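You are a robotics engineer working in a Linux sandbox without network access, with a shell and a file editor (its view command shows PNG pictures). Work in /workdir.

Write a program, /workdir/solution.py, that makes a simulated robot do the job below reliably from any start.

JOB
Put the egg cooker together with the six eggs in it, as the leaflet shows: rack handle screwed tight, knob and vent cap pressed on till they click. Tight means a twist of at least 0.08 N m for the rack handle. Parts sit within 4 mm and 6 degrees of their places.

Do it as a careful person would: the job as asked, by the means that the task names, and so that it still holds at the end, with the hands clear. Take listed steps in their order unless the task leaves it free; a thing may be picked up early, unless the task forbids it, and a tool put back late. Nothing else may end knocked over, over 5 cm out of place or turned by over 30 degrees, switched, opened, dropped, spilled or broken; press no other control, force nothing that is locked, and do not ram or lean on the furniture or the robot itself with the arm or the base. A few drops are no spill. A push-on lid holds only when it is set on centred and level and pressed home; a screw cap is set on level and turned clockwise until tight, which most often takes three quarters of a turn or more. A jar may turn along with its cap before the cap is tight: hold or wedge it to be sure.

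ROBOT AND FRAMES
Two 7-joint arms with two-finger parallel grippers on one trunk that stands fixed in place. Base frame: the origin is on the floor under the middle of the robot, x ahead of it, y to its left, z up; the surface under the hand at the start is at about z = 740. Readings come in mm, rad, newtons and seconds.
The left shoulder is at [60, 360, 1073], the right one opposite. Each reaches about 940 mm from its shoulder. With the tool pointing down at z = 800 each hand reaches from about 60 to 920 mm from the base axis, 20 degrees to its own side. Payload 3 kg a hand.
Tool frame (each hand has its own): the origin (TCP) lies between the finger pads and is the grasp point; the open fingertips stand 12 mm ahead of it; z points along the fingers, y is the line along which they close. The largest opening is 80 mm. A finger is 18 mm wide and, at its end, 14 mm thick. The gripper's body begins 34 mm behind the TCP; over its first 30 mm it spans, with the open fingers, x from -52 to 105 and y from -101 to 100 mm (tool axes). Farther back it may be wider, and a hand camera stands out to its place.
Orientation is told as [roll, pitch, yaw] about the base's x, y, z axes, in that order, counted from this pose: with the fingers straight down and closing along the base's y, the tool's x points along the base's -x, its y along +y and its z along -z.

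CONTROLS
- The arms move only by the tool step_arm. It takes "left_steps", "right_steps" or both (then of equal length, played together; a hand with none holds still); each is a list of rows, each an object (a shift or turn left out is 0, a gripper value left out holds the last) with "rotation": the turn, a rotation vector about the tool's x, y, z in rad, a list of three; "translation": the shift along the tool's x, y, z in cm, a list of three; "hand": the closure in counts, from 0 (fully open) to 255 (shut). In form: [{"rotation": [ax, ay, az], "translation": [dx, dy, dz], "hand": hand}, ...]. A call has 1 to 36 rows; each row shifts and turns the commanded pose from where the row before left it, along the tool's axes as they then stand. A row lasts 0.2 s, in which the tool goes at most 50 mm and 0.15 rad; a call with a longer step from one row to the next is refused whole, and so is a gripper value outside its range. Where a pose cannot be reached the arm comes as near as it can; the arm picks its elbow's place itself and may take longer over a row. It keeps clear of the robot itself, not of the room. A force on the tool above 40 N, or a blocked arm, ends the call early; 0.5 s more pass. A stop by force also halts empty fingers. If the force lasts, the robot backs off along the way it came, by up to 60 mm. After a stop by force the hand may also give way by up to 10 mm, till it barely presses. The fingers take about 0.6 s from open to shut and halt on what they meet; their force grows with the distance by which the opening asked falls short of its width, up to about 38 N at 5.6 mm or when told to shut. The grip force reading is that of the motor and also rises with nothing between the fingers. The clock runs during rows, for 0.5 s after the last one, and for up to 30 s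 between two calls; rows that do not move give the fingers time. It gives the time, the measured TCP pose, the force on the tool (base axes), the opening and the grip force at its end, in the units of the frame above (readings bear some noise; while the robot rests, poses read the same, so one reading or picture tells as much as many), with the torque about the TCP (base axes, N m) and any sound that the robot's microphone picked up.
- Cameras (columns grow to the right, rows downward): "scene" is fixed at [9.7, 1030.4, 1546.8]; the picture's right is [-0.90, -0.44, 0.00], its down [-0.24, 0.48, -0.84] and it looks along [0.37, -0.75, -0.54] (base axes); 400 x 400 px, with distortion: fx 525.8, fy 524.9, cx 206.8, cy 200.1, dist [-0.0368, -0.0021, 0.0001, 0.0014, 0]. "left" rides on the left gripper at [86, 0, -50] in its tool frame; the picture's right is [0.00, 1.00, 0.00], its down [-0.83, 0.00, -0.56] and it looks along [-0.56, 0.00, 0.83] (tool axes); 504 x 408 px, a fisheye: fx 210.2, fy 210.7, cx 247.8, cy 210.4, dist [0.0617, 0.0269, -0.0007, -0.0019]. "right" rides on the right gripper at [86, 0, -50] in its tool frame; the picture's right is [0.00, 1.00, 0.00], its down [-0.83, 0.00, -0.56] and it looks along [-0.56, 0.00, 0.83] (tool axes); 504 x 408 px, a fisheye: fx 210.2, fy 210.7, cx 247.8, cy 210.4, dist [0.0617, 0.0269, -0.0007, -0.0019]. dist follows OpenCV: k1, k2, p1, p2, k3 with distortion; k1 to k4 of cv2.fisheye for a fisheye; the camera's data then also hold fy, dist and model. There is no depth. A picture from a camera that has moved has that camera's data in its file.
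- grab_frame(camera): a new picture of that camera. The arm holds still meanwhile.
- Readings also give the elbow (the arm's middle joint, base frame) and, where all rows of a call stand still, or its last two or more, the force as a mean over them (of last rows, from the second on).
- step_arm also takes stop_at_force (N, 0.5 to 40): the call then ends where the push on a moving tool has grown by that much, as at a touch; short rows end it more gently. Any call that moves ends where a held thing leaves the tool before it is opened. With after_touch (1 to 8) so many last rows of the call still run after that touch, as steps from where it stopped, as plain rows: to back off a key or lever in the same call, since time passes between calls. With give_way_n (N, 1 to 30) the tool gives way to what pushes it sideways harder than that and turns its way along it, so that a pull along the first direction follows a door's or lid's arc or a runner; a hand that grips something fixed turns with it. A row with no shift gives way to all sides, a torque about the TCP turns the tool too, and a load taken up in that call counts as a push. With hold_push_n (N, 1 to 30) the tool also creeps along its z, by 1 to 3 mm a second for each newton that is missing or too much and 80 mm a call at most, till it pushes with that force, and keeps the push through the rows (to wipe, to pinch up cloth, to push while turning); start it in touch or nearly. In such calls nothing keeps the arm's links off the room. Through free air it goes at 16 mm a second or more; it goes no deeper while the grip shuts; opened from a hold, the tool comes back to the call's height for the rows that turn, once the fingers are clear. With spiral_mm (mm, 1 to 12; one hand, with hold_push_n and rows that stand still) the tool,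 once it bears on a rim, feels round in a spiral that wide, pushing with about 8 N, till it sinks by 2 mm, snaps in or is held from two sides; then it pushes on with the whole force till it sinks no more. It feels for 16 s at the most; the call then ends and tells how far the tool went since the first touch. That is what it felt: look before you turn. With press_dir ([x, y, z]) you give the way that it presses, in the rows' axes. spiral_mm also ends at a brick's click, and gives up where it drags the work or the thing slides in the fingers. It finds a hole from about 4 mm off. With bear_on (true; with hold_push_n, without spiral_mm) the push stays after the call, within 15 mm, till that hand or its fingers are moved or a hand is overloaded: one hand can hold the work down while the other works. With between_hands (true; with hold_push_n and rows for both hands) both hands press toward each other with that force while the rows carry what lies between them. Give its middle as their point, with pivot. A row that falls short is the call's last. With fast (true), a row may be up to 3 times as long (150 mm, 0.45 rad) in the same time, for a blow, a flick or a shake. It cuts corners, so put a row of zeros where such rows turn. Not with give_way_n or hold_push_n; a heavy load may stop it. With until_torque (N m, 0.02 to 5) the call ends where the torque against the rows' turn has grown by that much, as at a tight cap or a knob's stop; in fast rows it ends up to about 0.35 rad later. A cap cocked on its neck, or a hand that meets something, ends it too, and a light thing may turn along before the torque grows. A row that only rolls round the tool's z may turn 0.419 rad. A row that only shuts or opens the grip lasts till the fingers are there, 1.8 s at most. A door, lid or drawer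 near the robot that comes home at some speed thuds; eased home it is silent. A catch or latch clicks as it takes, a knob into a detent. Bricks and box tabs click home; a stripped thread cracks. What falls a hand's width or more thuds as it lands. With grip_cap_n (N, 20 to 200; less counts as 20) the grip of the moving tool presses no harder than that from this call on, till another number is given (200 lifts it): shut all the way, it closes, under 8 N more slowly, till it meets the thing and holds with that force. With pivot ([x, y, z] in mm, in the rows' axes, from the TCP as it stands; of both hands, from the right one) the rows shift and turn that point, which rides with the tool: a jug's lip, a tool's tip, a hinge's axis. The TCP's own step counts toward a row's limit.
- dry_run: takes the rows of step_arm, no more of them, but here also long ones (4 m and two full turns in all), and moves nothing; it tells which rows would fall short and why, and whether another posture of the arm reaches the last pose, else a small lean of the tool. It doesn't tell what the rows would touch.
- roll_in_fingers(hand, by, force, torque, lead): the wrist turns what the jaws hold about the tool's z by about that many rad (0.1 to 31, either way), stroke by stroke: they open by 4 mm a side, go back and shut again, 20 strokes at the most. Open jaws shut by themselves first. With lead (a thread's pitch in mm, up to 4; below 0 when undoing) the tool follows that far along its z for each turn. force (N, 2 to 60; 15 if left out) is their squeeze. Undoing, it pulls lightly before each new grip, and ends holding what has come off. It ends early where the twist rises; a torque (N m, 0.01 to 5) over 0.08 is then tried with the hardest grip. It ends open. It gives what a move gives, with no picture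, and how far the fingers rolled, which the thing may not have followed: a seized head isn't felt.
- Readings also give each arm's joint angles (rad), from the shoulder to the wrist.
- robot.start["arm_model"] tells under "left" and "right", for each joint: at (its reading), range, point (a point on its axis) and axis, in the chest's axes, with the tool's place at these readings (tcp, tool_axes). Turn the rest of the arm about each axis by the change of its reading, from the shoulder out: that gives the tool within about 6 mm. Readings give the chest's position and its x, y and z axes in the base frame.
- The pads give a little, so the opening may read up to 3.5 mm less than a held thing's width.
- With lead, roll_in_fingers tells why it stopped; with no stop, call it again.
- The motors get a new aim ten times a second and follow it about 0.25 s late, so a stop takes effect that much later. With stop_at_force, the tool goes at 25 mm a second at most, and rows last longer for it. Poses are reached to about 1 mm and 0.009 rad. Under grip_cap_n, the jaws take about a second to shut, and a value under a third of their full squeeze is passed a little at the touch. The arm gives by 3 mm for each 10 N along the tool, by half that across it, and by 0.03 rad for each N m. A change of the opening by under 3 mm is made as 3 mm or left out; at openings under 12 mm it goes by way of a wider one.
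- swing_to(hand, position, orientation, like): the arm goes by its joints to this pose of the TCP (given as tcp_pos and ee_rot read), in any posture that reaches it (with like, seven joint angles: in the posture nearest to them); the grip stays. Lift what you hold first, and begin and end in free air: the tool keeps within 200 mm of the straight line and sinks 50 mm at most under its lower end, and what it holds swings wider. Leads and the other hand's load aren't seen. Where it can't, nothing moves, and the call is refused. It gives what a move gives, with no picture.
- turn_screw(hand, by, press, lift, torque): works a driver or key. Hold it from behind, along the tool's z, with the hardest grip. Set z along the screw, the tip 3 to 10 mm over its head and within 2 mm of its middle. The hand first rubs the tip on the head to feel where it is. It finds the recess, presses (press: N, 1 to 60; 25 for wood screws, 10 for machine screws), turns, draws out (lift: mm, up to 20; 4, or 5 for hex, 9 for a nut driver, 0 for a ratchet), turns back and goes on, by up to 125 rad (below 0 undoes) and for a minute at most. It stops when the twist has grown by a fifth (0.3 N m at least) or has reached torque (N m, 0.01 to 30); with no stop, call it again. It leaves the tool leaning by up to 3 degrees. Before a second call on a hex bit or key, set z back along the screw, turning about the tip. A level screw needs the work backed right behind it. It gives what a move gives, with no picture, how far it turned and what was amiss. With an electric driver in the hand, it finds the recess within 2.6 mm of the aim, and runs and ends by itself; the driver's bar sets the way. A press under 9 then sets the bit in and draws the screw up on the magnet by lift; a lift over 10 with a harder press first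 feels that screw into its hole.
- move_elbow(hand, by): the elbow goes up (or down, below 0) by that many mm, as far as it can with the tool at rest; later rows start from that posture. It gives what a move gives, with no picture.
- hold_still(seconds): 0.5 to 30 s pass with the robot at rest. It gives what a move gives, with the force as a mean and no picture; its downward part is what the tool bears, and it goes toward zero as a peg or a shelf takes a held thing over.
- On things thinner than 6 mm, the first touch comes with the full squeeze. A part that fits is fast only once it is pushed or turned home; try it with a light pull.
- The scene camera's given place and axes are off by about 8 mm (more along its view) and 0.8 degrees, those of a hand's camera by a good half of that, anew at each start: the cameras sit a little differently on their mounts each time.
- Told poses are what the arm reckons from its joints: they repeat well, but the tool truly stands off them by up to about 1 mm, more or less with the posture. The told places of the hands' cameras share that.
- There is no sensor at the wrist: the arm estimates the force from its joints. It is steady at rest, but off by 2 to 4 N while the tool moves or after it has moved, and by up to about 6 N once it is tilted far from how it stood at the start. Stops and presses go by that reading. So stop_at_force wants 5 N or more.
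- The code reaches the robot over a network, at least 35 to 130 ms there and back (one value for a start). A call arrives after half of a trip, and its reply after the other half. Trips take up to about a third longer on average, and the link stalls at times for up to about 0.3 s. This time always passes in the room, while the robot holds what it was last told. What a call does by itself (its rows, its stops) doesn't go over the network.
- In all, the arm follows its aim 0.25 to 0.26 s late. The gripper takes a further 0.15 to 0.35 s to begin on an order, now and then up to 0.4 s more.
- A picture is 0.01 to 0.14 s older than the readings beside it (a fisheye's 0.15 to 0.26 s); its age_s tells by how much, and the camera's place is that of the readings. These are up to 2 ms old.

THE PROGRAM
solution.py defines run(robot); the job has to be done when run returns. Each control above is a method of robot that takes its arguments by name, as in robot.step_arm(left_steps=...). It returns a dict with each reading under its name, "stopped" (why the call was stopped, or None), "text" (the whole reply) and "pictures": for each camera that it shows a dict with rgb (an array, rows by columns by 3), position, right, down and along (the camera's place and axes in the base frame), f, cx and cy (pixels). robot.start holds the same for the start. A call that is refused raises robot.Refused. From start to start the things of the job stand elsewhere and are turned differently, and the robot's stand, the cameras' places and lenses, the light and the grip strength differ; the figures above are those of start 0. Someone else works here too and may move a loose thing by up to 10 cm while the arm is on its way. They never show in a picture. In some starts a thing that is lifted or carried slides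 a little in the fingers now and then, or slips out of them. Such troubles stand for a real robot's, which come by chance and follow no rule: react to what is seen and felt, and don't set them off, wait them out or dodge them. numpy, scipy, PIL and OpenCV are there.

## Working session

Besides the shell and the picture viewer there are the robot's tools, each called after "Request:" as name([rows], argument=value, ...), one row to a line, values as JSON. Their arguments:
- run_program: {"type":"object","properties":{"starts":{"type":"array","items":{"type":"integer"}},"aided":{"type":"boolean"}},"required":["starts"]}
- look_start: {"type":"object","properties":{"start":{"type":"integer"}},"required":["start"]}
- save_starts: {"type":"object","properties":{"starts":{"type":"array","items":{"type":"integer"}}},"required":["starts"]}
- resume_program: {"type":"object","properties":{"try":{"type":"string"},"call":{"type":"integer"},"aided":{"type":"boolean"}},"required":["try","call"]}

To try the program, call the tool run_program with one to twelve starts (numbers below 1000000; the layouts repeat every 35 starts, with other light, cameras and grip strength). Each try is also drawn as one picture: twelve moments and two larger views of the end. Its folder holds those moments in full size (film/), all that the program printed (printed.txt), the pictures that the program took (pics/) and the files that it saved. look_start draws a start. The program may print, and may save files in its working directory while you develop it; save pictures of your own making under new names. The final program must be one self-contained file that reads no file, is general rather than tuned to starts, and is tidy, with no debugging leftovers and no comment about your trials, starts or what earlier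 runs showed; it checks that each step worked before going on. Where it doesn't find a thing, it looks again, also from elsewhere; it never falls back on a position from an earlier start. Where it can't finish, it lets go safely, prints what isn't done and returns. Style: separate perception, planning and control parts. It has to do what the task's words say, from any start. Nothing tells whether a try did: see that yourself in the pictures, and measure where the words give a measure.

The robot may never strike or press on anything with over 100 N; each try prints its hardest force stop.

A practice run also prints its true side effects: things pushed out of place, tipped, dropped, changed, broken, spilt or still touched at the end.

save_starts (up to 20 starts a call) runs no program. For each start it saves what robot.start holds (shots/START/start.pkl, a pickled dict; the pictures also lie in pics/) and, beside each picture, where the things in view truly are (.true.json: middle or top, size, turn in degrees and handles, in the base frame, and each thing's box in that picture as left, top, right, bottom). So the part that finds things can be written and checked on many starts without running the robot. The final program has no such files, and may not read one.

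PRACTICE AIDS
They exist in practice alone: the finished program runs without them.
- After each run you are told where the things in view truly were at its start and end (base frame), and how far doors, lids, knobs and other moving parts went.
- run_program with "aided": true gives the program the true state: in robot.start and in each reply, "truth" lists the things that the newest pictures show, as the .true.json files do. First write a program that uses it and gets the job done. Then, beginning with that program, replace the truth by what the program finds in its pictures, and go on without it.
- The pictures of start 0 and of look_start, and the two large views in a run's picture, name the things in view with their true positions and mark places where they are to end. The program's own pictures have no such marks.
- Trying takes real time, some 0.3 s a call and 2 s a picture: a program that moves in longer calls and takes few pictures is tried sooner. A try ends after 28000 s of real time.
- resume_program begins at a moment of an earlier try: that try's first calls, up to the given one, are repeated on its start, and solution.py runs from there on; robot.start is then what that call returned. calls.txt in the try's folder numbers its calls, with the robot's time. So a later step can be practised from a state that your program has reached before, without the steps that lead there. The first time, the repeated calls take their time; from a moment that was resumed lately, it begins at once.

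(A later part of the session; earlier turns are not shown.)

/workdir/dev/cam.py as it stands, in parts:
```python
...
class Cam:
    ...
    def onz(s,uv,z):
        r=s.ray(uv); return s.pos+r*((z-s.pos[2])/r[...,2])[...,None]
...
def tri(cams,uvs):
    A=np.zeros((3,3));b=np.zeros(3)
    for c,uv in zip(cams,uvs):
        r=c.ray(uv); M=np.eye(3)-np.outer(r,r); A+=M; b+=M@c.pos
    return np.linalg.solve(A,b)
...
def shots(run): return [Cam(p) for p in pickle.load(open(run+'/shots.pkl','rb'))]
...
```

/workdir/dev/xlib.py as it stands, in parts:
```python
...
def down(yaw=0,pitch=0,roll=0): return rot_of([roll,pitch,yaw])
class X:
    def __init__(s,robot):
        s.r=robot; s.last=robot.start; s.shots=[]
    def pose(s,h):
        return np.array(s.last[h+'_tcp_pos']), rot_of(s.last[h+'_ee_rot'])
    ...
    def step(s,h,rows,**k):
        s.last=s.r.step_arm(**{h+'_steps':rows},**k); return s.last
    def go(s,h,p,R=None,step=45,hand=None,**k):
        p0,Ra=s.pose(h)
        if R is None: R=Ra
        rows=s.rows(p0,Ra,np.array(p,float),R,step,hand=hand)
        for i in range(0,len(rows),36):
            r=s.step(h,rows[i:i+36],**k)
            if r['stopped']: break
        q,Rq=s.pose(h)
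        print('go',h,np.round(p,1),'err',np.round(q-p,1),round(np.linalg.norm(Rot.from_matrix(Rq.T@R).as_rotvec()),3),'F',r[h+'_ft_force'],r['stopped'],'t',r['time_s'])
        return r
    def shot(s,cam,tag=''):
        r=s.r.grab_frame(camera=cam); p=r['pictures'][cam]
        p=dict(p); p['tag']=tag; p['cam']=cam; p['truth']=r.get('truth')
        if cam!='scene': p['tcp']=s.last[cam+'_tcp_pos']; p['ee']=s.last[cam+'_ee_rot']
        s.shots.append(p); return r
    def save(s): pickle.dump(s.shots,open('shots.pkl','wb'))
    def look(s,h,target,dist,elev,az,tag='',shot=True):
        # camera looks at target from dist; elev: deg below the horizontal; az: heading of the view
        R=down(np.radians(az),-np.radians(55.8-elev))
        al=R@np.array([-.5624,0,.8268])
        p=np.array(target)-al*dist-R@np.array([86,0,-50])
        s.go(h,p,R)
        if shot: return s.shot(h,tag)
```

View /workdir/v/a.png

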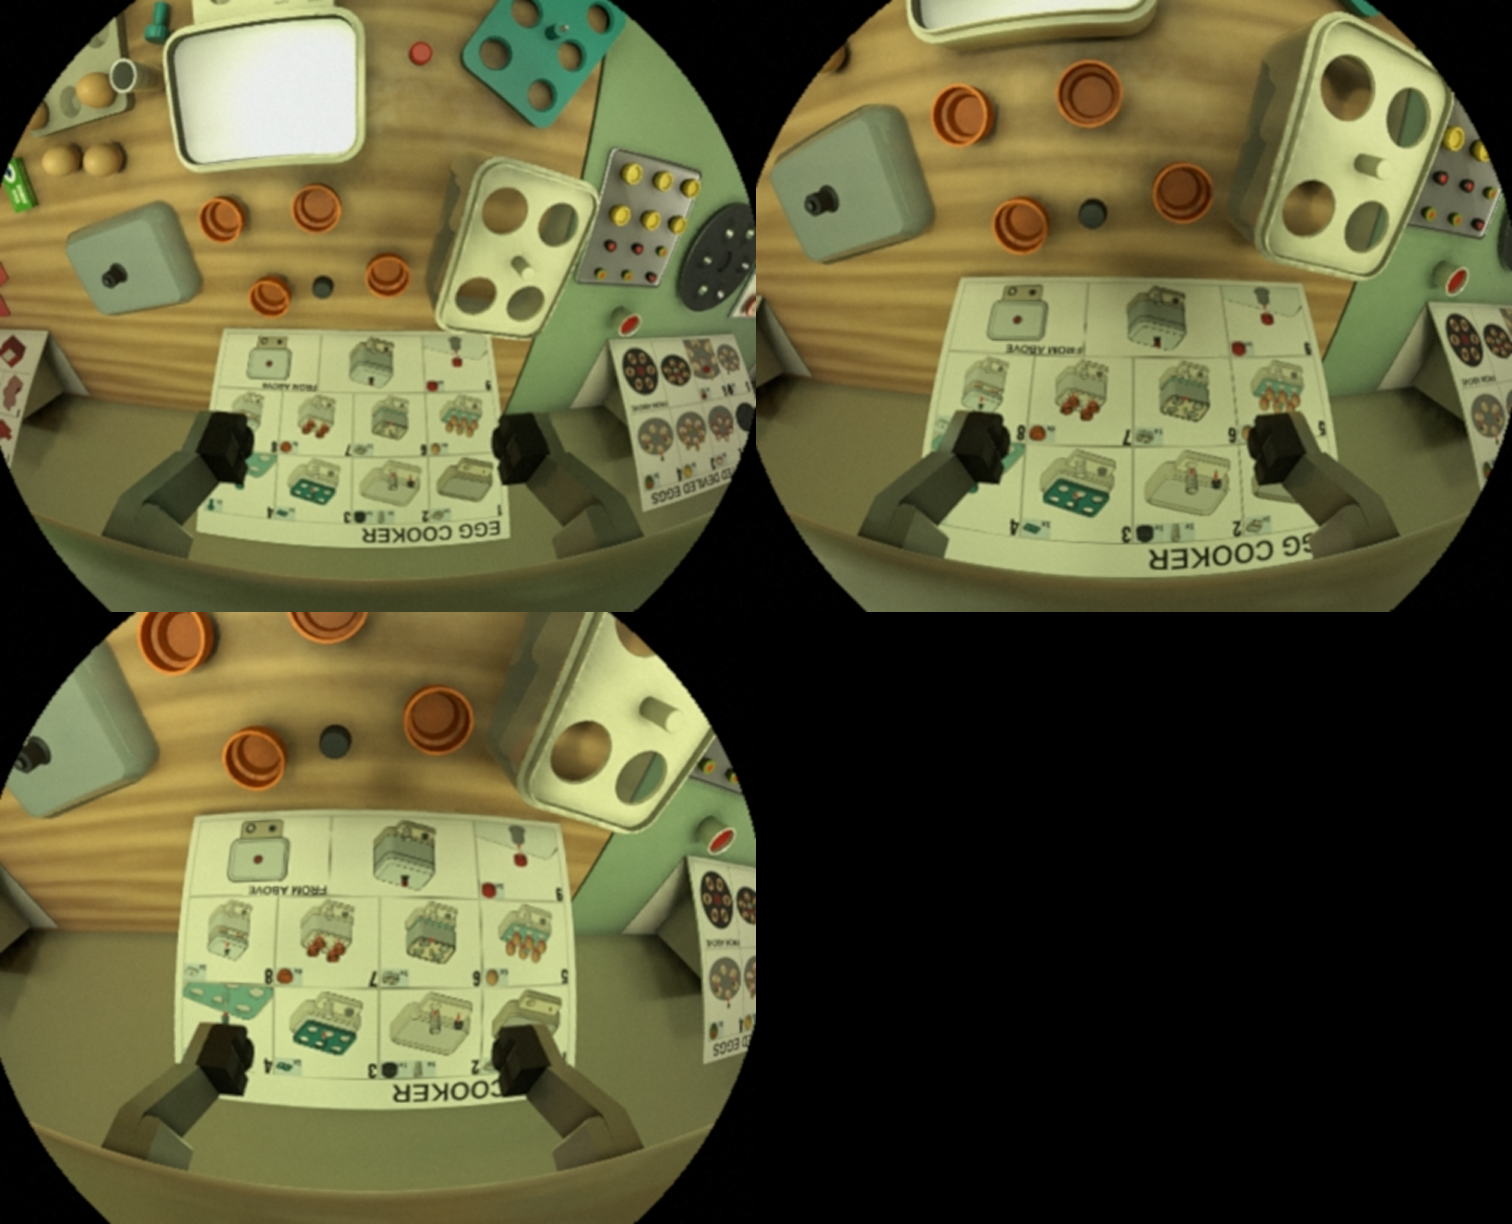

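```bash
cd /workdir; cat > dev/t.py <<'E'
import sys; sys.path.insert(0,'dev')
from cam import *
C=shots('runs/003_start0')
a,c=C[0],C[2]
for u,v in [((225,329),(195,816-612)),((492,335),(565,825-612)),((510,537),(580,1090-612))]:
    print(tri([a,c],[np.array(u)/1.5,np.array(v)/1.5]))
for u,v in [((377,458),(378,988-612)),((369,394),(376,898-612))]:
    print(tri([a,c],[np.array(u)/1.5,np.array(v)/1.5]))
print(tri([a,c],[np.array([362,527])/1.5,np.array([393,1084-612])/1.5]))
print('knob',tri([a,c],[np.array([323,287])/1.5,np.array([335,741-612])/1.5]))
print('cap',a.onz(np.array([421,53])/1.5,748))
E
python3 dev/t.py
```

```text
[ 783.54630765 -173.00465417  762.87046525]
[782.48333938 223.71034518 779.77134184]
[ 925.24607626  225.44155499 1012.81710893]
[1039.62028055   43.97808271  823.05869503]
[980.16697779  35.29915575 706.30843237]
[939.00507958  38.19627546 984.68989146]
knob [711.24150722 -12.57320154 771.37341077]
cap [435.19591271 101.96022381 748.        ]
```

```bash
cd /workdir; cat > dev/e1.py <<'E'
def run(robot):
    x=X(robot)
    x.go('right',[450,-400,1100])
    x.go('left',[600,50,1080])
    x.go('left',[720,20,1020],down(0,-0.3))
    def pt(s,y): return np.array([772+0.5*s,y,745+0.866*s])
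    for s,el,ys in ((235,25,(130,30,-80)),(140,35,(-80,30,130)),(60,55,(110,0))):
        for y in ys:
            x.look('left',pt(s,y),165 if s>100 else 175,el,0,'leaf')
    x.go('left',[600,100,1050],down())
    x.go('left',[520,110,950],down())
    # vent cap
    x.look('left',[435,102,748],135,75,0,'cap')
    x.look('left',[435,102,748],150,55.8,0,'cap')
    # rack
    x.go('left',[500,200,950],down())
    x.look('left',[400,242,775],140,55.8,0,'rack')
    x.look('left',[400,242,775],140,35,0,'rack')
    x.look('left',[400,242,775],160,88,0,'rack')
    x.go('left',[500,200,1000],down())
    x.look('left',[647,210,840],160,80,0,'tier')
    x.look('left',[647,210,830],190,40,0,'tier')
    x.go('left',[600,100,1000],down())
    x.look('left',[711,-12,760],150,70,0,'knob')
    x.look('left',[711,-12,760],150,50,0,'knob')
    x.go('left',[500,300,1050],down())
    x.go('right',[450,-100,1000],down())
    x.look('right',[370,-60,770],150,85,0,'panel')
    x.look('right',[370,-60,770],150,45,0,'panel')
    x.look('right',[470,-60,790],200,85,0,'base')
    x.look('right',[379,-185,752],160,80,0,'handle')
    x.look('right',[379,-185,752],170,35,0,'handle')
    x.go('right',[600,-300,1000],down())
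    x.look('right',[675,-305,810],140,80,0,'lid')
    x.look('right',[675,-305,810],140,40,0,'lid')
    x.save()
E
cat dev/xlib.py dev/e1.py > solution.py
```

```text
(no output)
```

Request:
run_program(starts=[0], aided=true)

```text
start 0: the program ran to its end; ended at 63 s after 59 calls; force stops 0; side effects: none; picture: runs/004_start0/film.png
truly, at the start (base frame, mm): egg cooker base middle [447.0, -60.0, 768.0], turned -90.0 degrees; egg rack middle [400.0, 242.0, 765.0], turned -32.0 degrees; fresh egg middle [523.0, -288.0, 768.0], turned -126.0 degrees; fresh egg middle [440.0, -270.0, 772.0], turned -90.0 degrees; fresh egg middle [325.0, -234.0, 768.0], turned 74.0 degrees; fresh egg middle [510.0, -363.0, 768.0], turned -99.0 degrees; fresh egg middle [368.0, -394.0, 772.0], turned -90.0 degrees; fresh egg middle [440.0, -394.0, 772.0], turned -90.0 degrees; upper tier middle [647.0, 210.0, 799.0], turned 172.0 degrees; poaching cup middle [699.0, 73.0, 756.0], turned 172.0 degrees; poaching cup middle [611.0, -12.0, 756.0], turned -67.0 degrees; poaching cup middle [619.0, -133.0, 756.0], turned -97.0 degrees; poaching cup middle [731.0, -86.0, 756.0], turned 23.0 degrees; cooker lid middle [675.0, -305.0, 778.0], turned -81.0 degrees; water beaker middle [441.0, -202.0, 773.0], turned -85.0 degrees; rack handle middle [379.0, -185.0, 752.0], turned 109.0 degrees
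truly, at the end (base frame, mm): egg cooker base middle [447.0, -60.0, 768.0], turned -90.0 degrees; egg rack middle [400.0, 242.0, 765.0], turned -32.0 degrees; fresh egg middle [523.0, -288.0, 768.0], turned -126.0 degrees; fresh egg middle [440.0, -270.0, 772.0], turned -90.0 degrees; fresh egg middle [510.0, -363.0, 768.0], turned -99.0 degrees; upper tier middle [647.0, 210.0, 799.0], turned 172.0 degrees; poaching cup middle [699.0, 73.0, 756.0], turned 172.0 degrees; poaching cup middle [611.0, -12.0, 756.0], turned -67.0 degrees; poaching cup middle [619.0, -133.0, 756.0], turned -97.0 degrees; poaching cup middle [731.0, -86.0, 756.0], turned 23.0 degrees; cooker lid middle [675.0, -305.0, 778.0], turned -81.0 degrees; water beaker middle [441.0, -202.0, 773.0], turned -85.0 degrees; rack handle middle [379.0, -185.0, 752.0], turned 109.0 degrees; steam vent cap middle [439.0, 102.0, 747.0], turned 177.0 degrees; timer knob middle [726.0, -15.0, 749.0], turned -78.0 degrees; candy box middle [527.0, -505.0, 748.0], turned 3.0 degrees
5.  -80.  944.6] err [-1.4 -0.4 -0.3] 0.002 F [-1.3, 0.0, 0.3] None t 11.4
go left [805.   30.  944.6] err [ 1.6 -0.1  0.4] 0.002 F [-1.3, -1.1, 0.1] None t 13.5
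go left [805.  130.  944.6] err [ 0.1 -0.6  0.5] 0.001 F [-0.6, -1.6, -0.4] None t 14.8
go left [788.3 110.  891.5] err [ 0.1 -0.3 -0.1] 0.003 F [1.0, -0.6, -0.1] None t 16.0
go left [788.3   0.  891.5] err [-0.2  5.6 -0.9] 0.003 F [0.0, -0.6, -1.4] None t 17.7
go left [ 600  100 1050] err [0.  0.8 0.6] 0.004 F [-1.7, -2.0, -0.8] None t 20.9
go left [520 110 950] err [ 0.3 -0.4  0.6] 0.001 F [-0.3, -1.2, -0.4] None t 22.1
go left [464.8 102.  802.9] err [ 0.3  0.  -0.3] 0.006 F [1.5, -1.2, -0.3] None t 23.6
go left [436.6 102.  822. ] err [ 0.2  0.1 -0.1] 0.004 F [0.0, -1.8, -1.0] None t 24.8
go left [500 200 950] err [0.2 0.4 0.6] 0.005 F [-0.1, -1.2, -3.1] None t 26.2
go left [407.3 242.  840.8] err [-0.7 -0.3 -0.7] 0.004 F [0.5, -1.6, -1.2] None t 27.5
go left [383.4 242.  839. ] err [ 0.1  0.  -0. ] 0.01 F [-1.8, 0.3, -0.7] None t 30.7
go left [440.5 242.  846.8] err [-0.1  0.3  0.6] 0.008 F [-1.1, 0.0, -1.6] None t 32.7
go left [ 500  200 1000] err [-0.3 -0.8 -0.7] 0.004 F [-0.3, -1.7, -1.0] None t 34.5
go left [677.1 210.  916.7] err [0.9 0.2 0.5] 0.005 F [-0.7, -2.4, -0.4] None t 36.2
go left [597.8 210.  927.4] err [-1.  -0.5 -0.1] 0.006 F [-0.6, -1.3, -0.9] None t 37.9
go left [ 600  100 1000] err [ 0.4 -0.6  0.1] 0.006 F [-0.2, -0.1, 0.6] None t 39.1
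go left [730.7 -12.  831.4] err [-3.9  3.3  5.9] 0.011 F [-0.4, -0.8, -0.6] None t 41.1
go left [705.2 -12.  833.8] err [ 0.5  0.6 -0.1] 0.004 F [-0.6, -1.4, 1.7] None t 42.5
go left [ 500  300 1050] err [-0.2  0.2 -1.1] 0.003 F [0.8, -1.8, -1.4] None t 45.2
go right [ 450 -100 1000] err [-0.7 -0.3  0.6] 0.004 F [-1.5, -0.7, -0.8] None t 47.3
go right [407.5 -60.  833.8] err [ 0.7  1.  -0.6] 0.002 F [-1.7, 0.4, -0.3] None t 48.8
go right [357.7 -60.  843. ] err [-0.  -0.4  1.2] 0.01 F [-2.2, -1.0, -0.6] None t 50.4
go right [503.2 -60.  903.6] err [ 0.6  0.1 -1.8] 0.012 F [0.0, -0.8, -1.3] None t 52.4
go right [ 409.1 -185.   828.7] err [-1.5  1.1 -0.3] 0.004 F [-1.9, 0.8, 0.8] None t 54.0
go right [ 337.9 -185.   833.2] err [1.3 0.1 1.4] 0.008 F [-0.6, -0.1, -0.6] None t 57.9
go right [ 600 -300 1000] err [ 1.   0.  -2.2] 0.012 F [-1.7, -0.3, -0.8] None t 60.1
go right [ 708.6 -305.   867. ] err [ 0.3  0.5 -0.4] 0.005 F [-0.3, 0.6, -1.3] None t 61.6
go right [ 664.1 -305.   875.2] err [-0.5 -0.5  0.5] 0.006 F [-2.0, -0.1, -1.4] None t 63.2
```

```bash
cd /workdir; cat > dev/t.py <<'E'
import sys; sys.path.insert(0,'dev')
from cam import *
C=shots('runs/004_start0')
ims=[cv2.resize(c.rgb[40:330,80:420][::-1,::-1],None,fx=2,fy=2,interpolation=cv2.INTER_CUBIC) for c in C[:8]]
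ims.append(ims[0]*0)
save('v/a.png',np.vstack([np.hstack(ims[i:i+3]) for i in (0,3,6)]))
E
python3 dev/t.py
```

```text
(no output)
```

View /workdir/v/a.png

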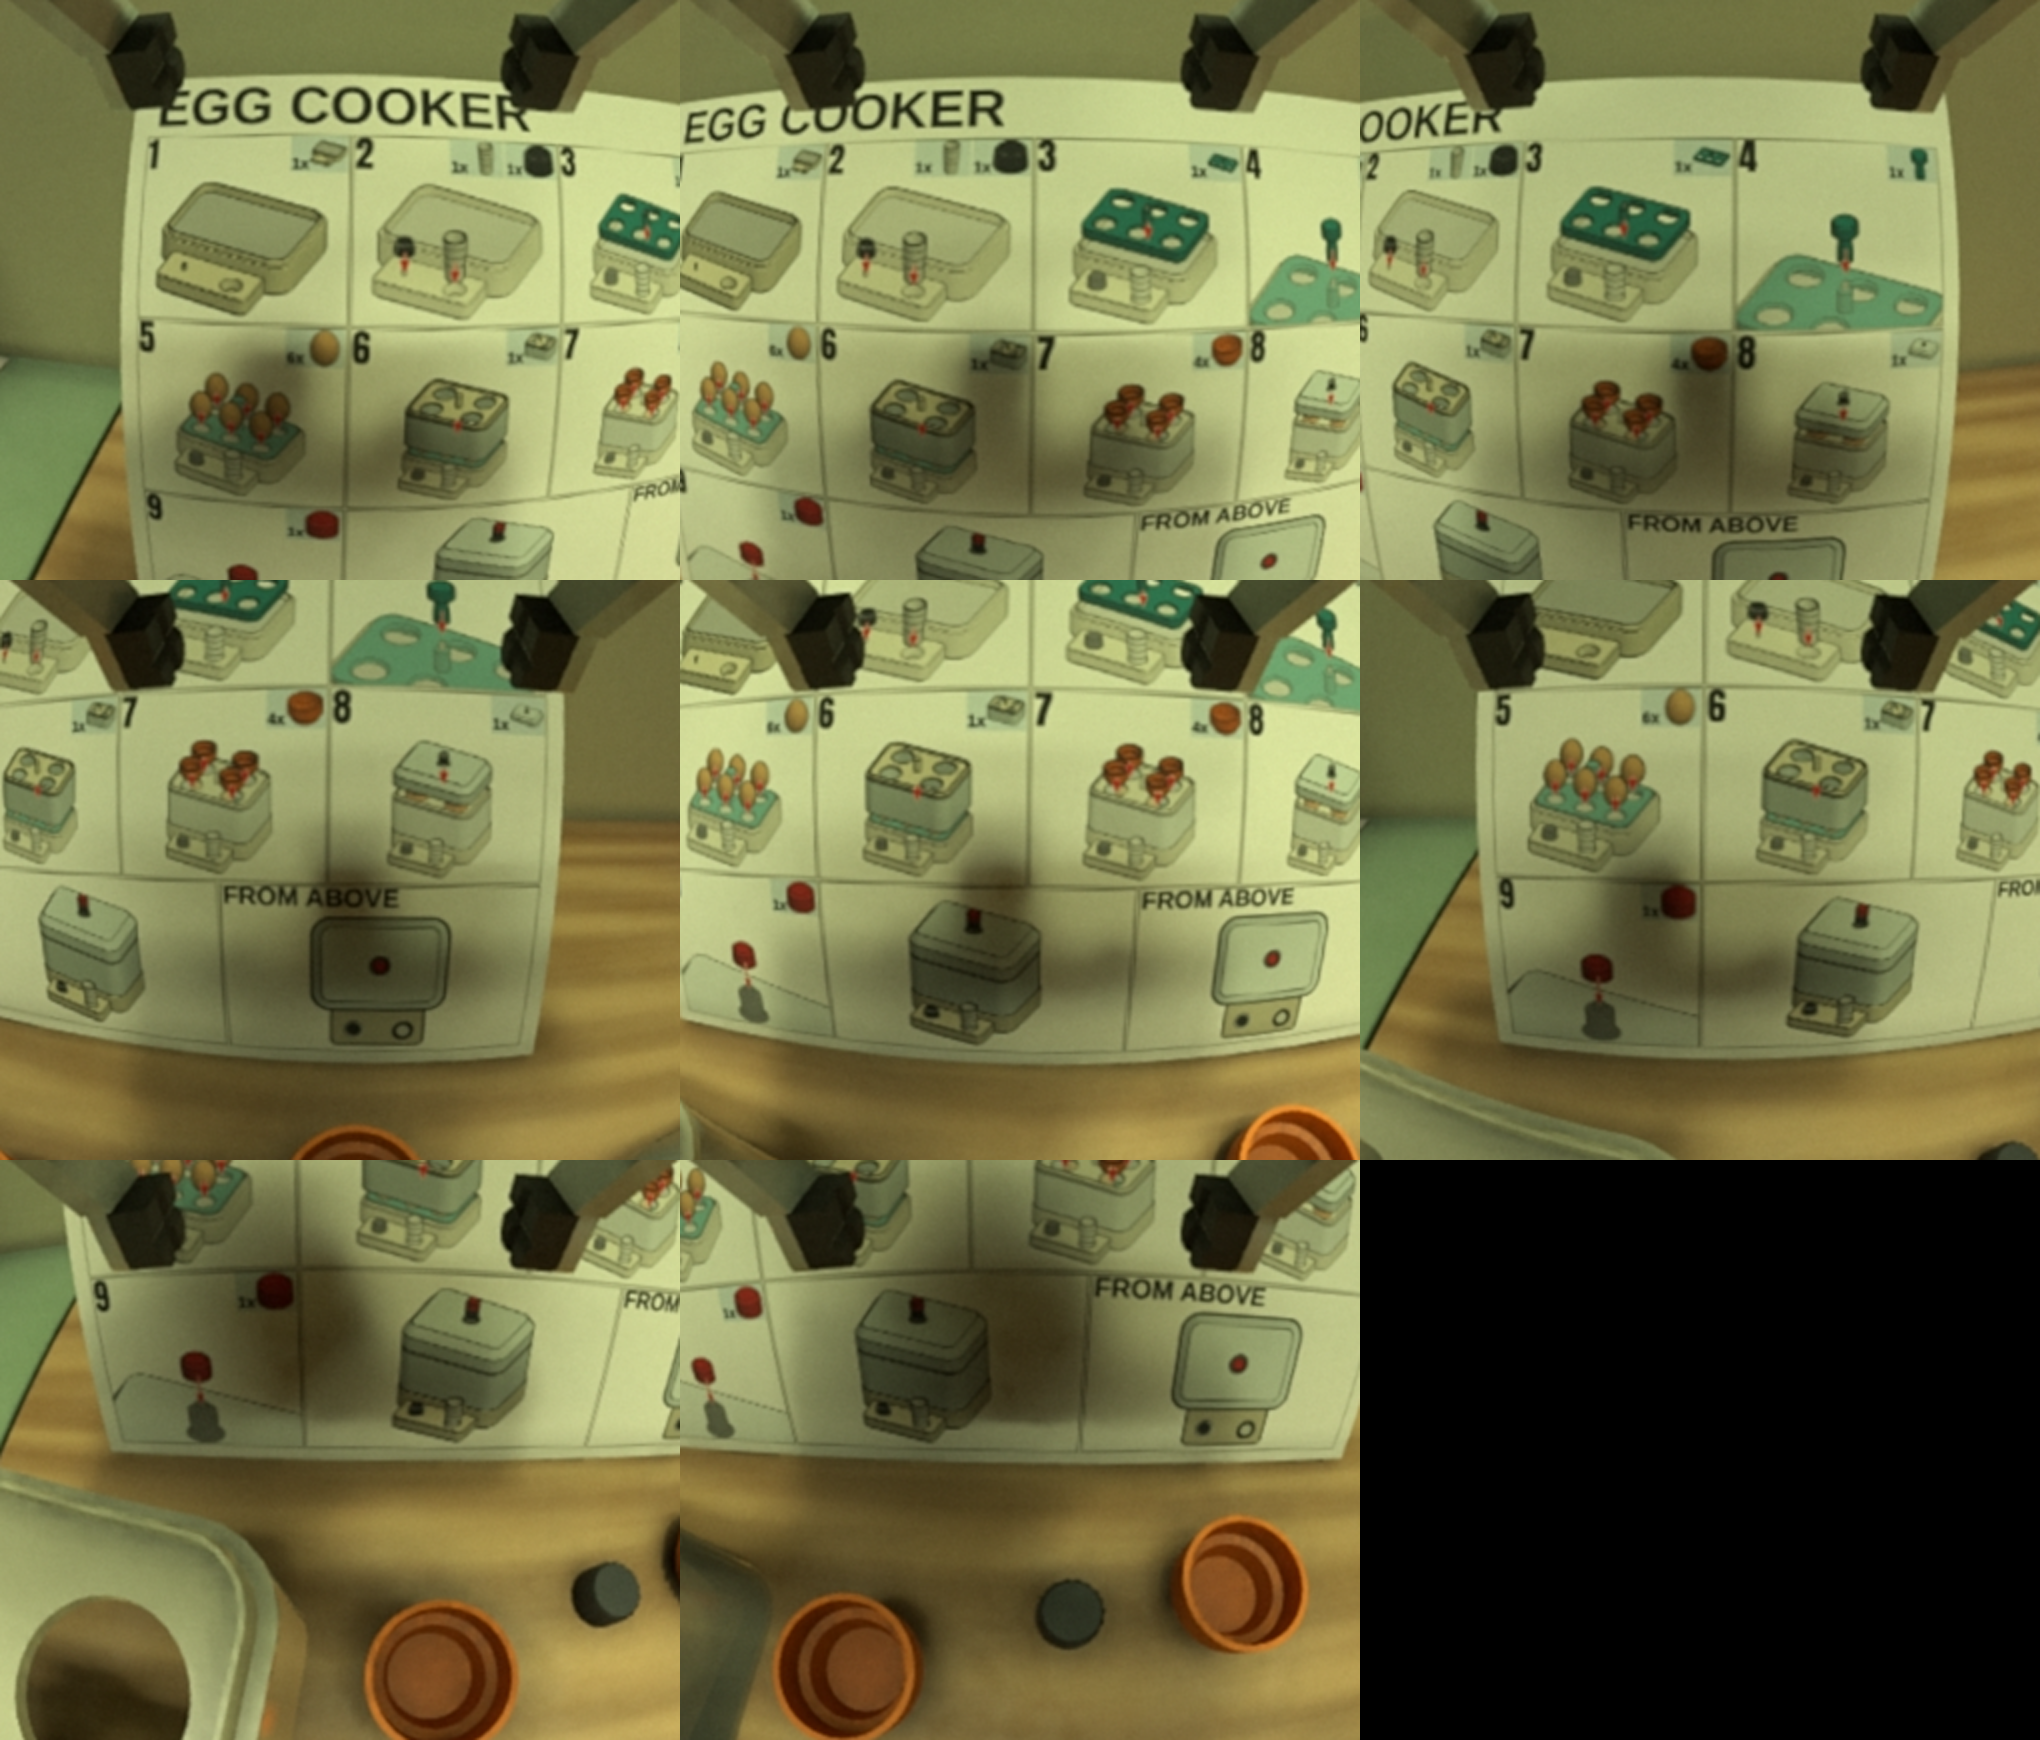

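```bash
cd /workdir; cat > dev/t.py <<'E'
import sys; sys.path.insert(0,'dev')
from cam import *
C=shots('runs/004_start0')[8:]
ims=[]
for i,c in enumerate(C):
    im=c.rgb[30:330,60:440].copy(); im=cv2.resize(im,None,fx=1.3,fy=1.3,interpolation=cv2.INTER_CUBIC); cv2.putText(im,'%d %s'%(i+8,c.p['tag']),(5,20),0,.6,(255,255,0),2); ims.append(im)
while len(ims)%4: ims.append(ims[0]*0)
save('v/a.png',np.vstack([np.hstack(ims[i:i+4]) for i in range(0,len(ims),4)]))
for c in C[-1:]: 
    for t in c.p['truth']: print(t)
for c in C:
    for t in c.p['truth']:
        if 'knob' in t['name'] or 'vent' in t['name']: print(t)
E
python3 dev/t.py
```

```text
{'name': 'egg cooker base', 'centre': [447.0, -60.0, 768.0], 'size': [208.0, 219.0, 56.0], 'yaw': -90.0, 'tilt': 0, 'foot_top_z': [740.0, 796.0]}
{'name': 'egg rack', 'centre': [400.0, 242.0, 765.0], 'size': [184.0, 130.0, 51.0], 'yaw': -32.0, 'tilt': 0, 'foot_top_z': [740.0, 791.0]}
{'name': 'fresh egg', 'centre': [523.0, -288.0, 768.0], 'size': [43.0, 43.0, 56.0], 'yaw': -126.0, 'tilt': 0, 'foot_top_z': [740.0, 796.0]}
{'name': 'fresh egg', 'centre': [440.0, -270.0, 772.0], 'size': [43.0, 43.0, 56.0], 'yaw': -90.0, 'tilt': 0, 'foot_top_z': [744.0, 800.0]}
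{'name': 'fresh egg', 'centre': [325.0, -234.0, 768.0], 'size': [43.0, 43.0, 56.0], 'yaw': 74.0, 'tilt': 0, 'foot_top_z': [740.0, 796.0]}
{'name': 'fresh egg', 'centre': [510.0, -363.0, 768.0], 'size': [43.0, 43.0, 56.0], 'yaw': -99.0, 'tilt': 0, 'foot_top_z': [740.0, 796.0]}
{'name': 'fresh egg', 'centre': [368.0, -394.0, 772.0], 'size': [43.0, 43.0, 56.0], 'yaw': -90.0, 'tilt': 0, 'foot_top_z': [744.0, 800.0]}
{'name': 'fresh egg', 'centre': [440.0, -394.0, 772.0], 'size': [43.0, 43.0, 56.0], 'yaw': -90.0, 'tilt': 0, 'foot_top_z': [744.0, 800.0]}
{'name': 'upper tier', 'centre': [647.0, 210.0, 799.0], 'size': [204.0, 150.0, 118.0], 'yaw': 172.0, 'tilt': 0, 'foot_top_z': [740.0, 858.0]}
{'name': 'poaching cup', 'centre': [699.0, 73.0, 756.0], 'size': [57.0, 57.0, 32.0], 'yaw': 172.0, 'tilt': 0, 'foot_top_z': [740.0, 772.0]}
{'name': 'poaching cup', 'centre': [611.0, -12.0, 756.0], 'size': [57.0, 57.0, 32.0], 'yaw': -67.0, 'tilt': 0, 'foot_top_z': [740.0, 772.0]}
{'name': 'poaching cup', 'centre': [619.0, -133.0, 756.0], 'size': [57.0, 57.0, 32.0], 'yaw': -97.0, 'tilt': 0, 'foot_top_z': [740.0, 772.0]}
{'name': 'poaching cup', 'centre': [731.0, -86.0, 756.0], 'size': [57.0, 57.0, 32.0], 'yaw': 23.0, 'tilt': 0, 'foot_top_z': [740.0, 772.0]}
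{'name': 'cooker lid', 'centre': [675.0, -305.0, 778.0], 'size': [204.0, 150.0, 77.0], 'yaw': -81.0, 'tilt': 0, 'foot_top_z': [740.0, 817.0]}
{'name': 'water beaker', 'centre': [441.0, -202.0, 773.0], 'size': [34.0, 32.0, 66.0], 'yaw': -85.0, 'tilt': 0, 'foot_top_z': [740.0, 806.0]}
{'name': 'rack handle', 'centre': [379.0, -185.0, 752.0], 'size': [28.0, 28.0, 44.0], 'yaw': 109.0, 'tilt': 78, 'foot_top_z': [729.0, 774.0]}
```

View /workdir/v/a.png

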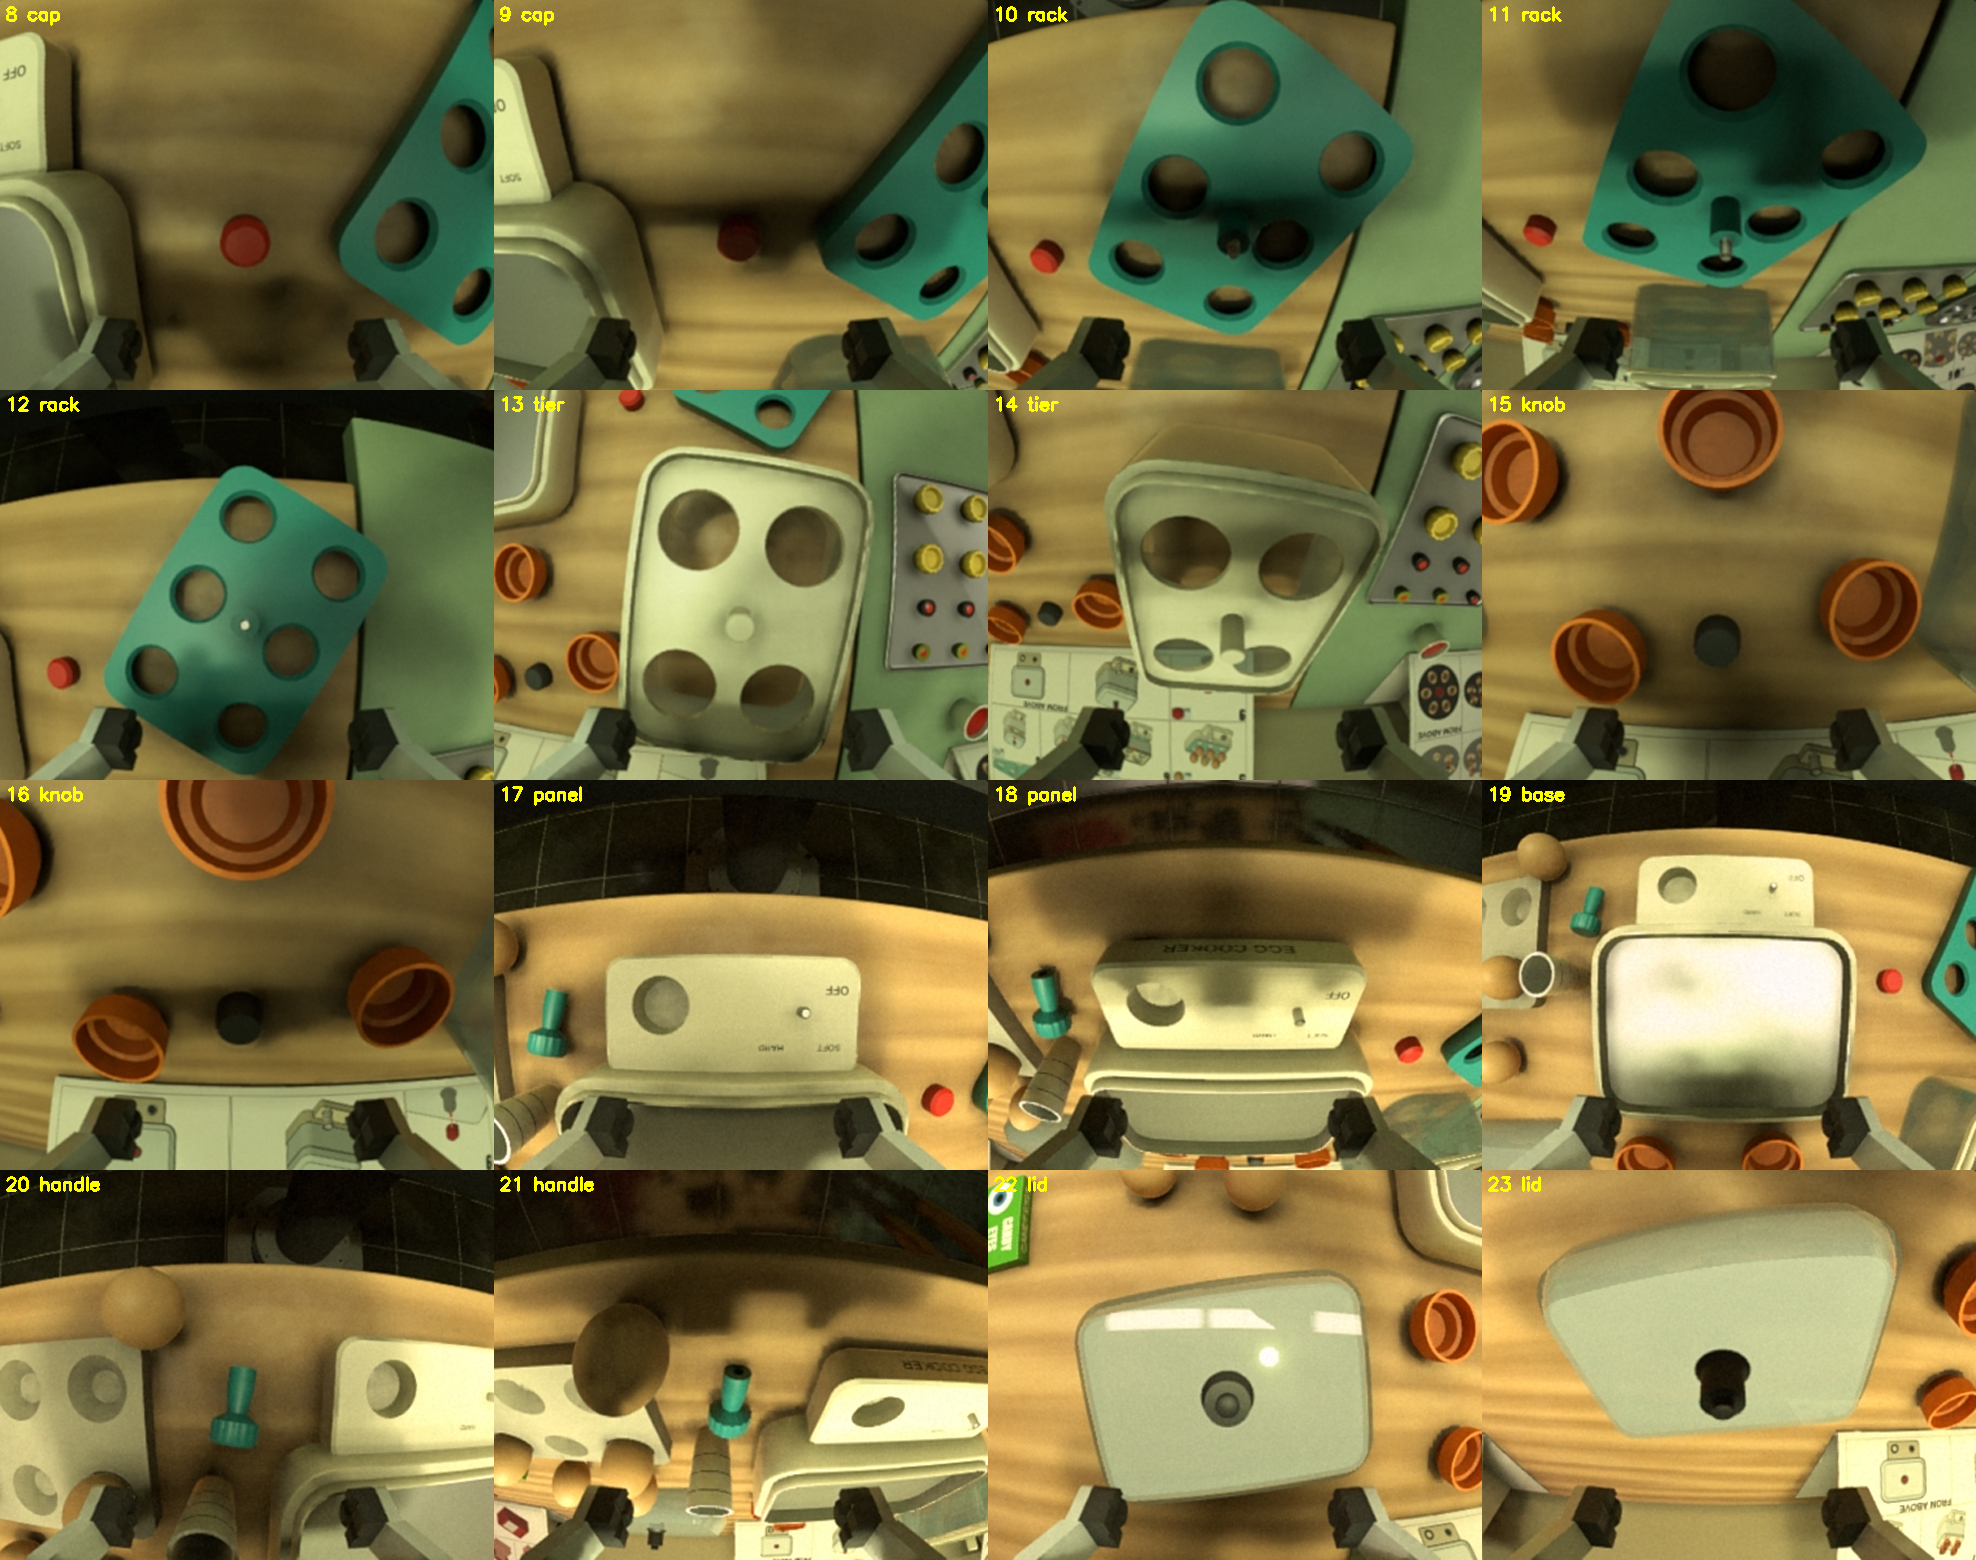

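```bash
cd /workdir; tail -3 runs/004_start0/printed.txt | cut -c1-200; python3 - <<'E'
import re
s=open('/workdir/dev/xlib.py').read()
s=s.replace("print('go',h,","s.log('go',h,")
s=s.replace("    def pose(s,h):","    def log(s,*a): print(*a,file=s.f,flush=True)\n    def pose(s,h):").replace("s.shots=[]","s.shots=[]; s.f=open('log.txt','w')")
s=s.replace("        s.go(h,p,R)\n","        s.go(h,p,R); s.last=s.r.hold_still(seconds=0.5)\n")
open('/workdir/dev/xlib.py','w').write(s)
E
cat > dev/e1.py <<'E'
def run(robot):
    x=X(robot)
    def pr(tag,h='right'): x.log(tag,x.last[h+'_tcp_pos'],x.last[h+'_ee_rot'],x.last[h+'_ft_force'],x.last[h+'_width'],x.last['time_s'],x.last['stopped'])
    x.go('left',[450,400,1100])
    x.go('right',[450,-150,950]); pr('a')
    x.last=robot.hold_still(seconds=1); pr('hold'); x.log(x.last['text'])
    for i in range(4): x.step('right',[{}]); pr('zero')
    for i in range(5): x.step('right',[{'translation':[0.03,0,0]}]); pr('x-.3')
    for i in range(4): x.step('right',[{'translation':[0,0.1,0]}]); pr('y+1')
    for i in range(4): x.step('right',[{'rotation':[0,0,0.004]}]); pr('rz')
    for i in range(4): x.step('right',[{'translation':[0,0,1]}]); pr('z-10')
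    for i in range(4): x.go('right',[450,-150,950],down())
    for hnd in (128,255,200,190,185,0):
        x.step('right',[{'hand':hnd}]); pr('hand %d'%hnd)
        if hnd in (128,255): x.shot('right','fingers')
    r=robot.dry_run(right_steps=[{'translation':[-45,0,15]}]); x.log(r)
    r=robot.dry_run(right_steps=[{'rotation':[0,0,-1]}]*5); x.log(r['text'])
    r=robot.dry_run(right_steps=[{'rotation':[0,0,1]}]*5); x.log(r['text'])
    for az,el,d in ((0,88,200),(60,70,190),(90,40,230),(130,60,200),(45,40,220),(-45,45,220),(-80,65,200)):
        x.look('right',[447,-60,790],d,el,az,'base')
    x.go('right',[420,-200,930],down())
    for az,el,d in ((0,88,150),(80,45,180),(-70,50,170),(0,25,190)):
        x.look('right',[410,-200,775],d,el,az,'handle')
    x.go('right',[520,-300,950],down())
    for az,el,d in ((0,88,170),(-60,30,200),(60,30,200),(0,22,200)):
        x.look('right',[675,-305,800],d,el,az,'lid')
    x.go('right',[620,-100,950],down())
    for az,el,d in ((0,75,160),(60,35,190),(-30,30,200)):
        x.look('right',[660,-70,765],d,el,az,'cups')
    x.go('right',[450,-400,1100],down())
    x.go('left',[450,250,950],down())
    for az,el,d in ((0,88,170),(-90,60,170),(-130,40,180),(60,35,180),(0,22,190)):
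        x.look('left',[400,242,770],d,el,az,'rack')
    x.go('left',[550,250,1030],down())
    for az,el,d in ((-80,70,190),(-80,25,230),(0,15,240),(50,45,200)):
        x.look('left',[647,210,830],d,el,az,'tier')
    x.go('left',[550,150,1050],down())
    x.look('right',[550,150,1090],290,5,90,'hand')
    for yaw in (-45,-90,-135,-180):
        x.go('left',[550,150,1050],down(np.radians(yaw))); x.last=robot.hold_still(seconds=0.5); x.shot('right','hand'); x.shots[-1]['other']=x.pose('left')
    x.go('left',[550,150,1050],down(np.radians(-90)),hand=255); x.last=robot.hold_still(seconds=0.5); x.shot('right','hand'); x.shots[-1]['other']=x.pose('left')
    x.go('left',[550,150,1050],down(),hand=128); x.last=robot.hold_still(seconds=0.5); x.shot('right','hand'); x.shots[-1]['other']=x.pose('left')
    x.save()
E
cat dev/xlib.py dev/e1.py > solution.py
```

```text
go right [ 600 -300 1000] err [ 1.   0.  -2.2] 0.012 F [-1.7, -0.3, -0.8] None t 60.1
go right [ 708.6 -305.   867. ] err [ 0.3  0.5 -0.4] 0.005 F [-0.3, 0.6, -1.3] None t 61.6
go right [ 664.1 -305.   875.2] err [-0.5 -0.5  0.5] 0.006 F [-2.0, -0.1, -1.4] None t 63.2
```

Request:
run_program(starts=[0], aided=true)

```text
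start 0: the program ran to its end; ended at 160 s after 148 calls; force stops 0; side effects: none; picture: runs/005_start0/film.png
truly, at the start (base frame, mm): egg cooker base middle [447.0, -60.0, 768.0], turned -90.0 degrees; egg rack middle [400.0, 242.0, 765.0], turned -32.0 degrees; fresh egg middle [523.0, -288.0, 768.0], turned -126.0 degrees; fresh egg middle [440.0, -270.0, 772.0], turned -90.0 degrees; fresh egg middle [325.0, -234.0, 768.0], turned 74.0 degrees; fresh egg middle [510.0, -363.0, 768.0], turned -99.0 degrees; fresh egg middle [368.0, -394.0, 772.0], turned -90.0 degrees; fresh egg middle [440.0, -394.0, 772.0], turned -90.0 degrees; upper tier middle [647.0, 210.0, 799.0], turned 172.0 degrees; poaching cup middle [699.0, 73.0, 756.0], turned 172.0 degrees; poaching cup middle [611.0, -12.0, 756.0], turned -67.0 degrees; poaching cup middle [619.0, -133.0, 756.0], turned -97.0 degrees; poaching cup middle [731.0, -86.0, 756.0], turned 23.0 degrees; cooker lid middle [675.0, -305.0, 778.0], turned -81.0 degrees; water beaker middle [441.0, -202.0, 773.0], turned -85.0 degrees; rack handle middle [379.0, -185.0, 752.0], turned 109.0 degrees
truly, at the end (base frame, mm): egg cooker base middle [447.0, -60.0, 768.0], turned -90.0 degrees; egg rack middle [400.0, 242.0, 765.0], turned -32.0 degrees; fresh egg middle [523.0, -288.0, 768.0], turned -126.0 degrees; fresh egg middle [440.0, -270.0, 772.0], turned -90.0 degrees; fresh egg middle [510.0, -363.0, 768.0], turned -99.0 degrees; upper tier middle [647.0, 210.0, 799.0], turned 172.0 degrees; poaching cup middle [699.0, 73.0, 756.0], turned 172.0 degrees; poaching cup middle [611.0, -12.0, 756.0], turned -67.0 degrees; poaching cup middle [619.0, -133.0, 756.0], turned -97.0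 degrees; poaching cup middle [731.0, -86.0, 756.0], turned 23.0 degrees; cooker lid middle [675.0, -305.0, 778.0], turned -81.0 degrees; water beaker middle [441.0, -202.0, 773.0], turned -85.0 degrees; rack handle middle [379.0, -185.0, 752.0], turned 109.0 degrees; steam vent cap middle [439.0, 102.0, 747.0], turned 177.0 degrees; timer knob middle [726.0, -15.0, 749.0], turned -78.0 degrees; yolk ball middle [539.0, 392.0, 755.0], turned -90.0 degrees
```

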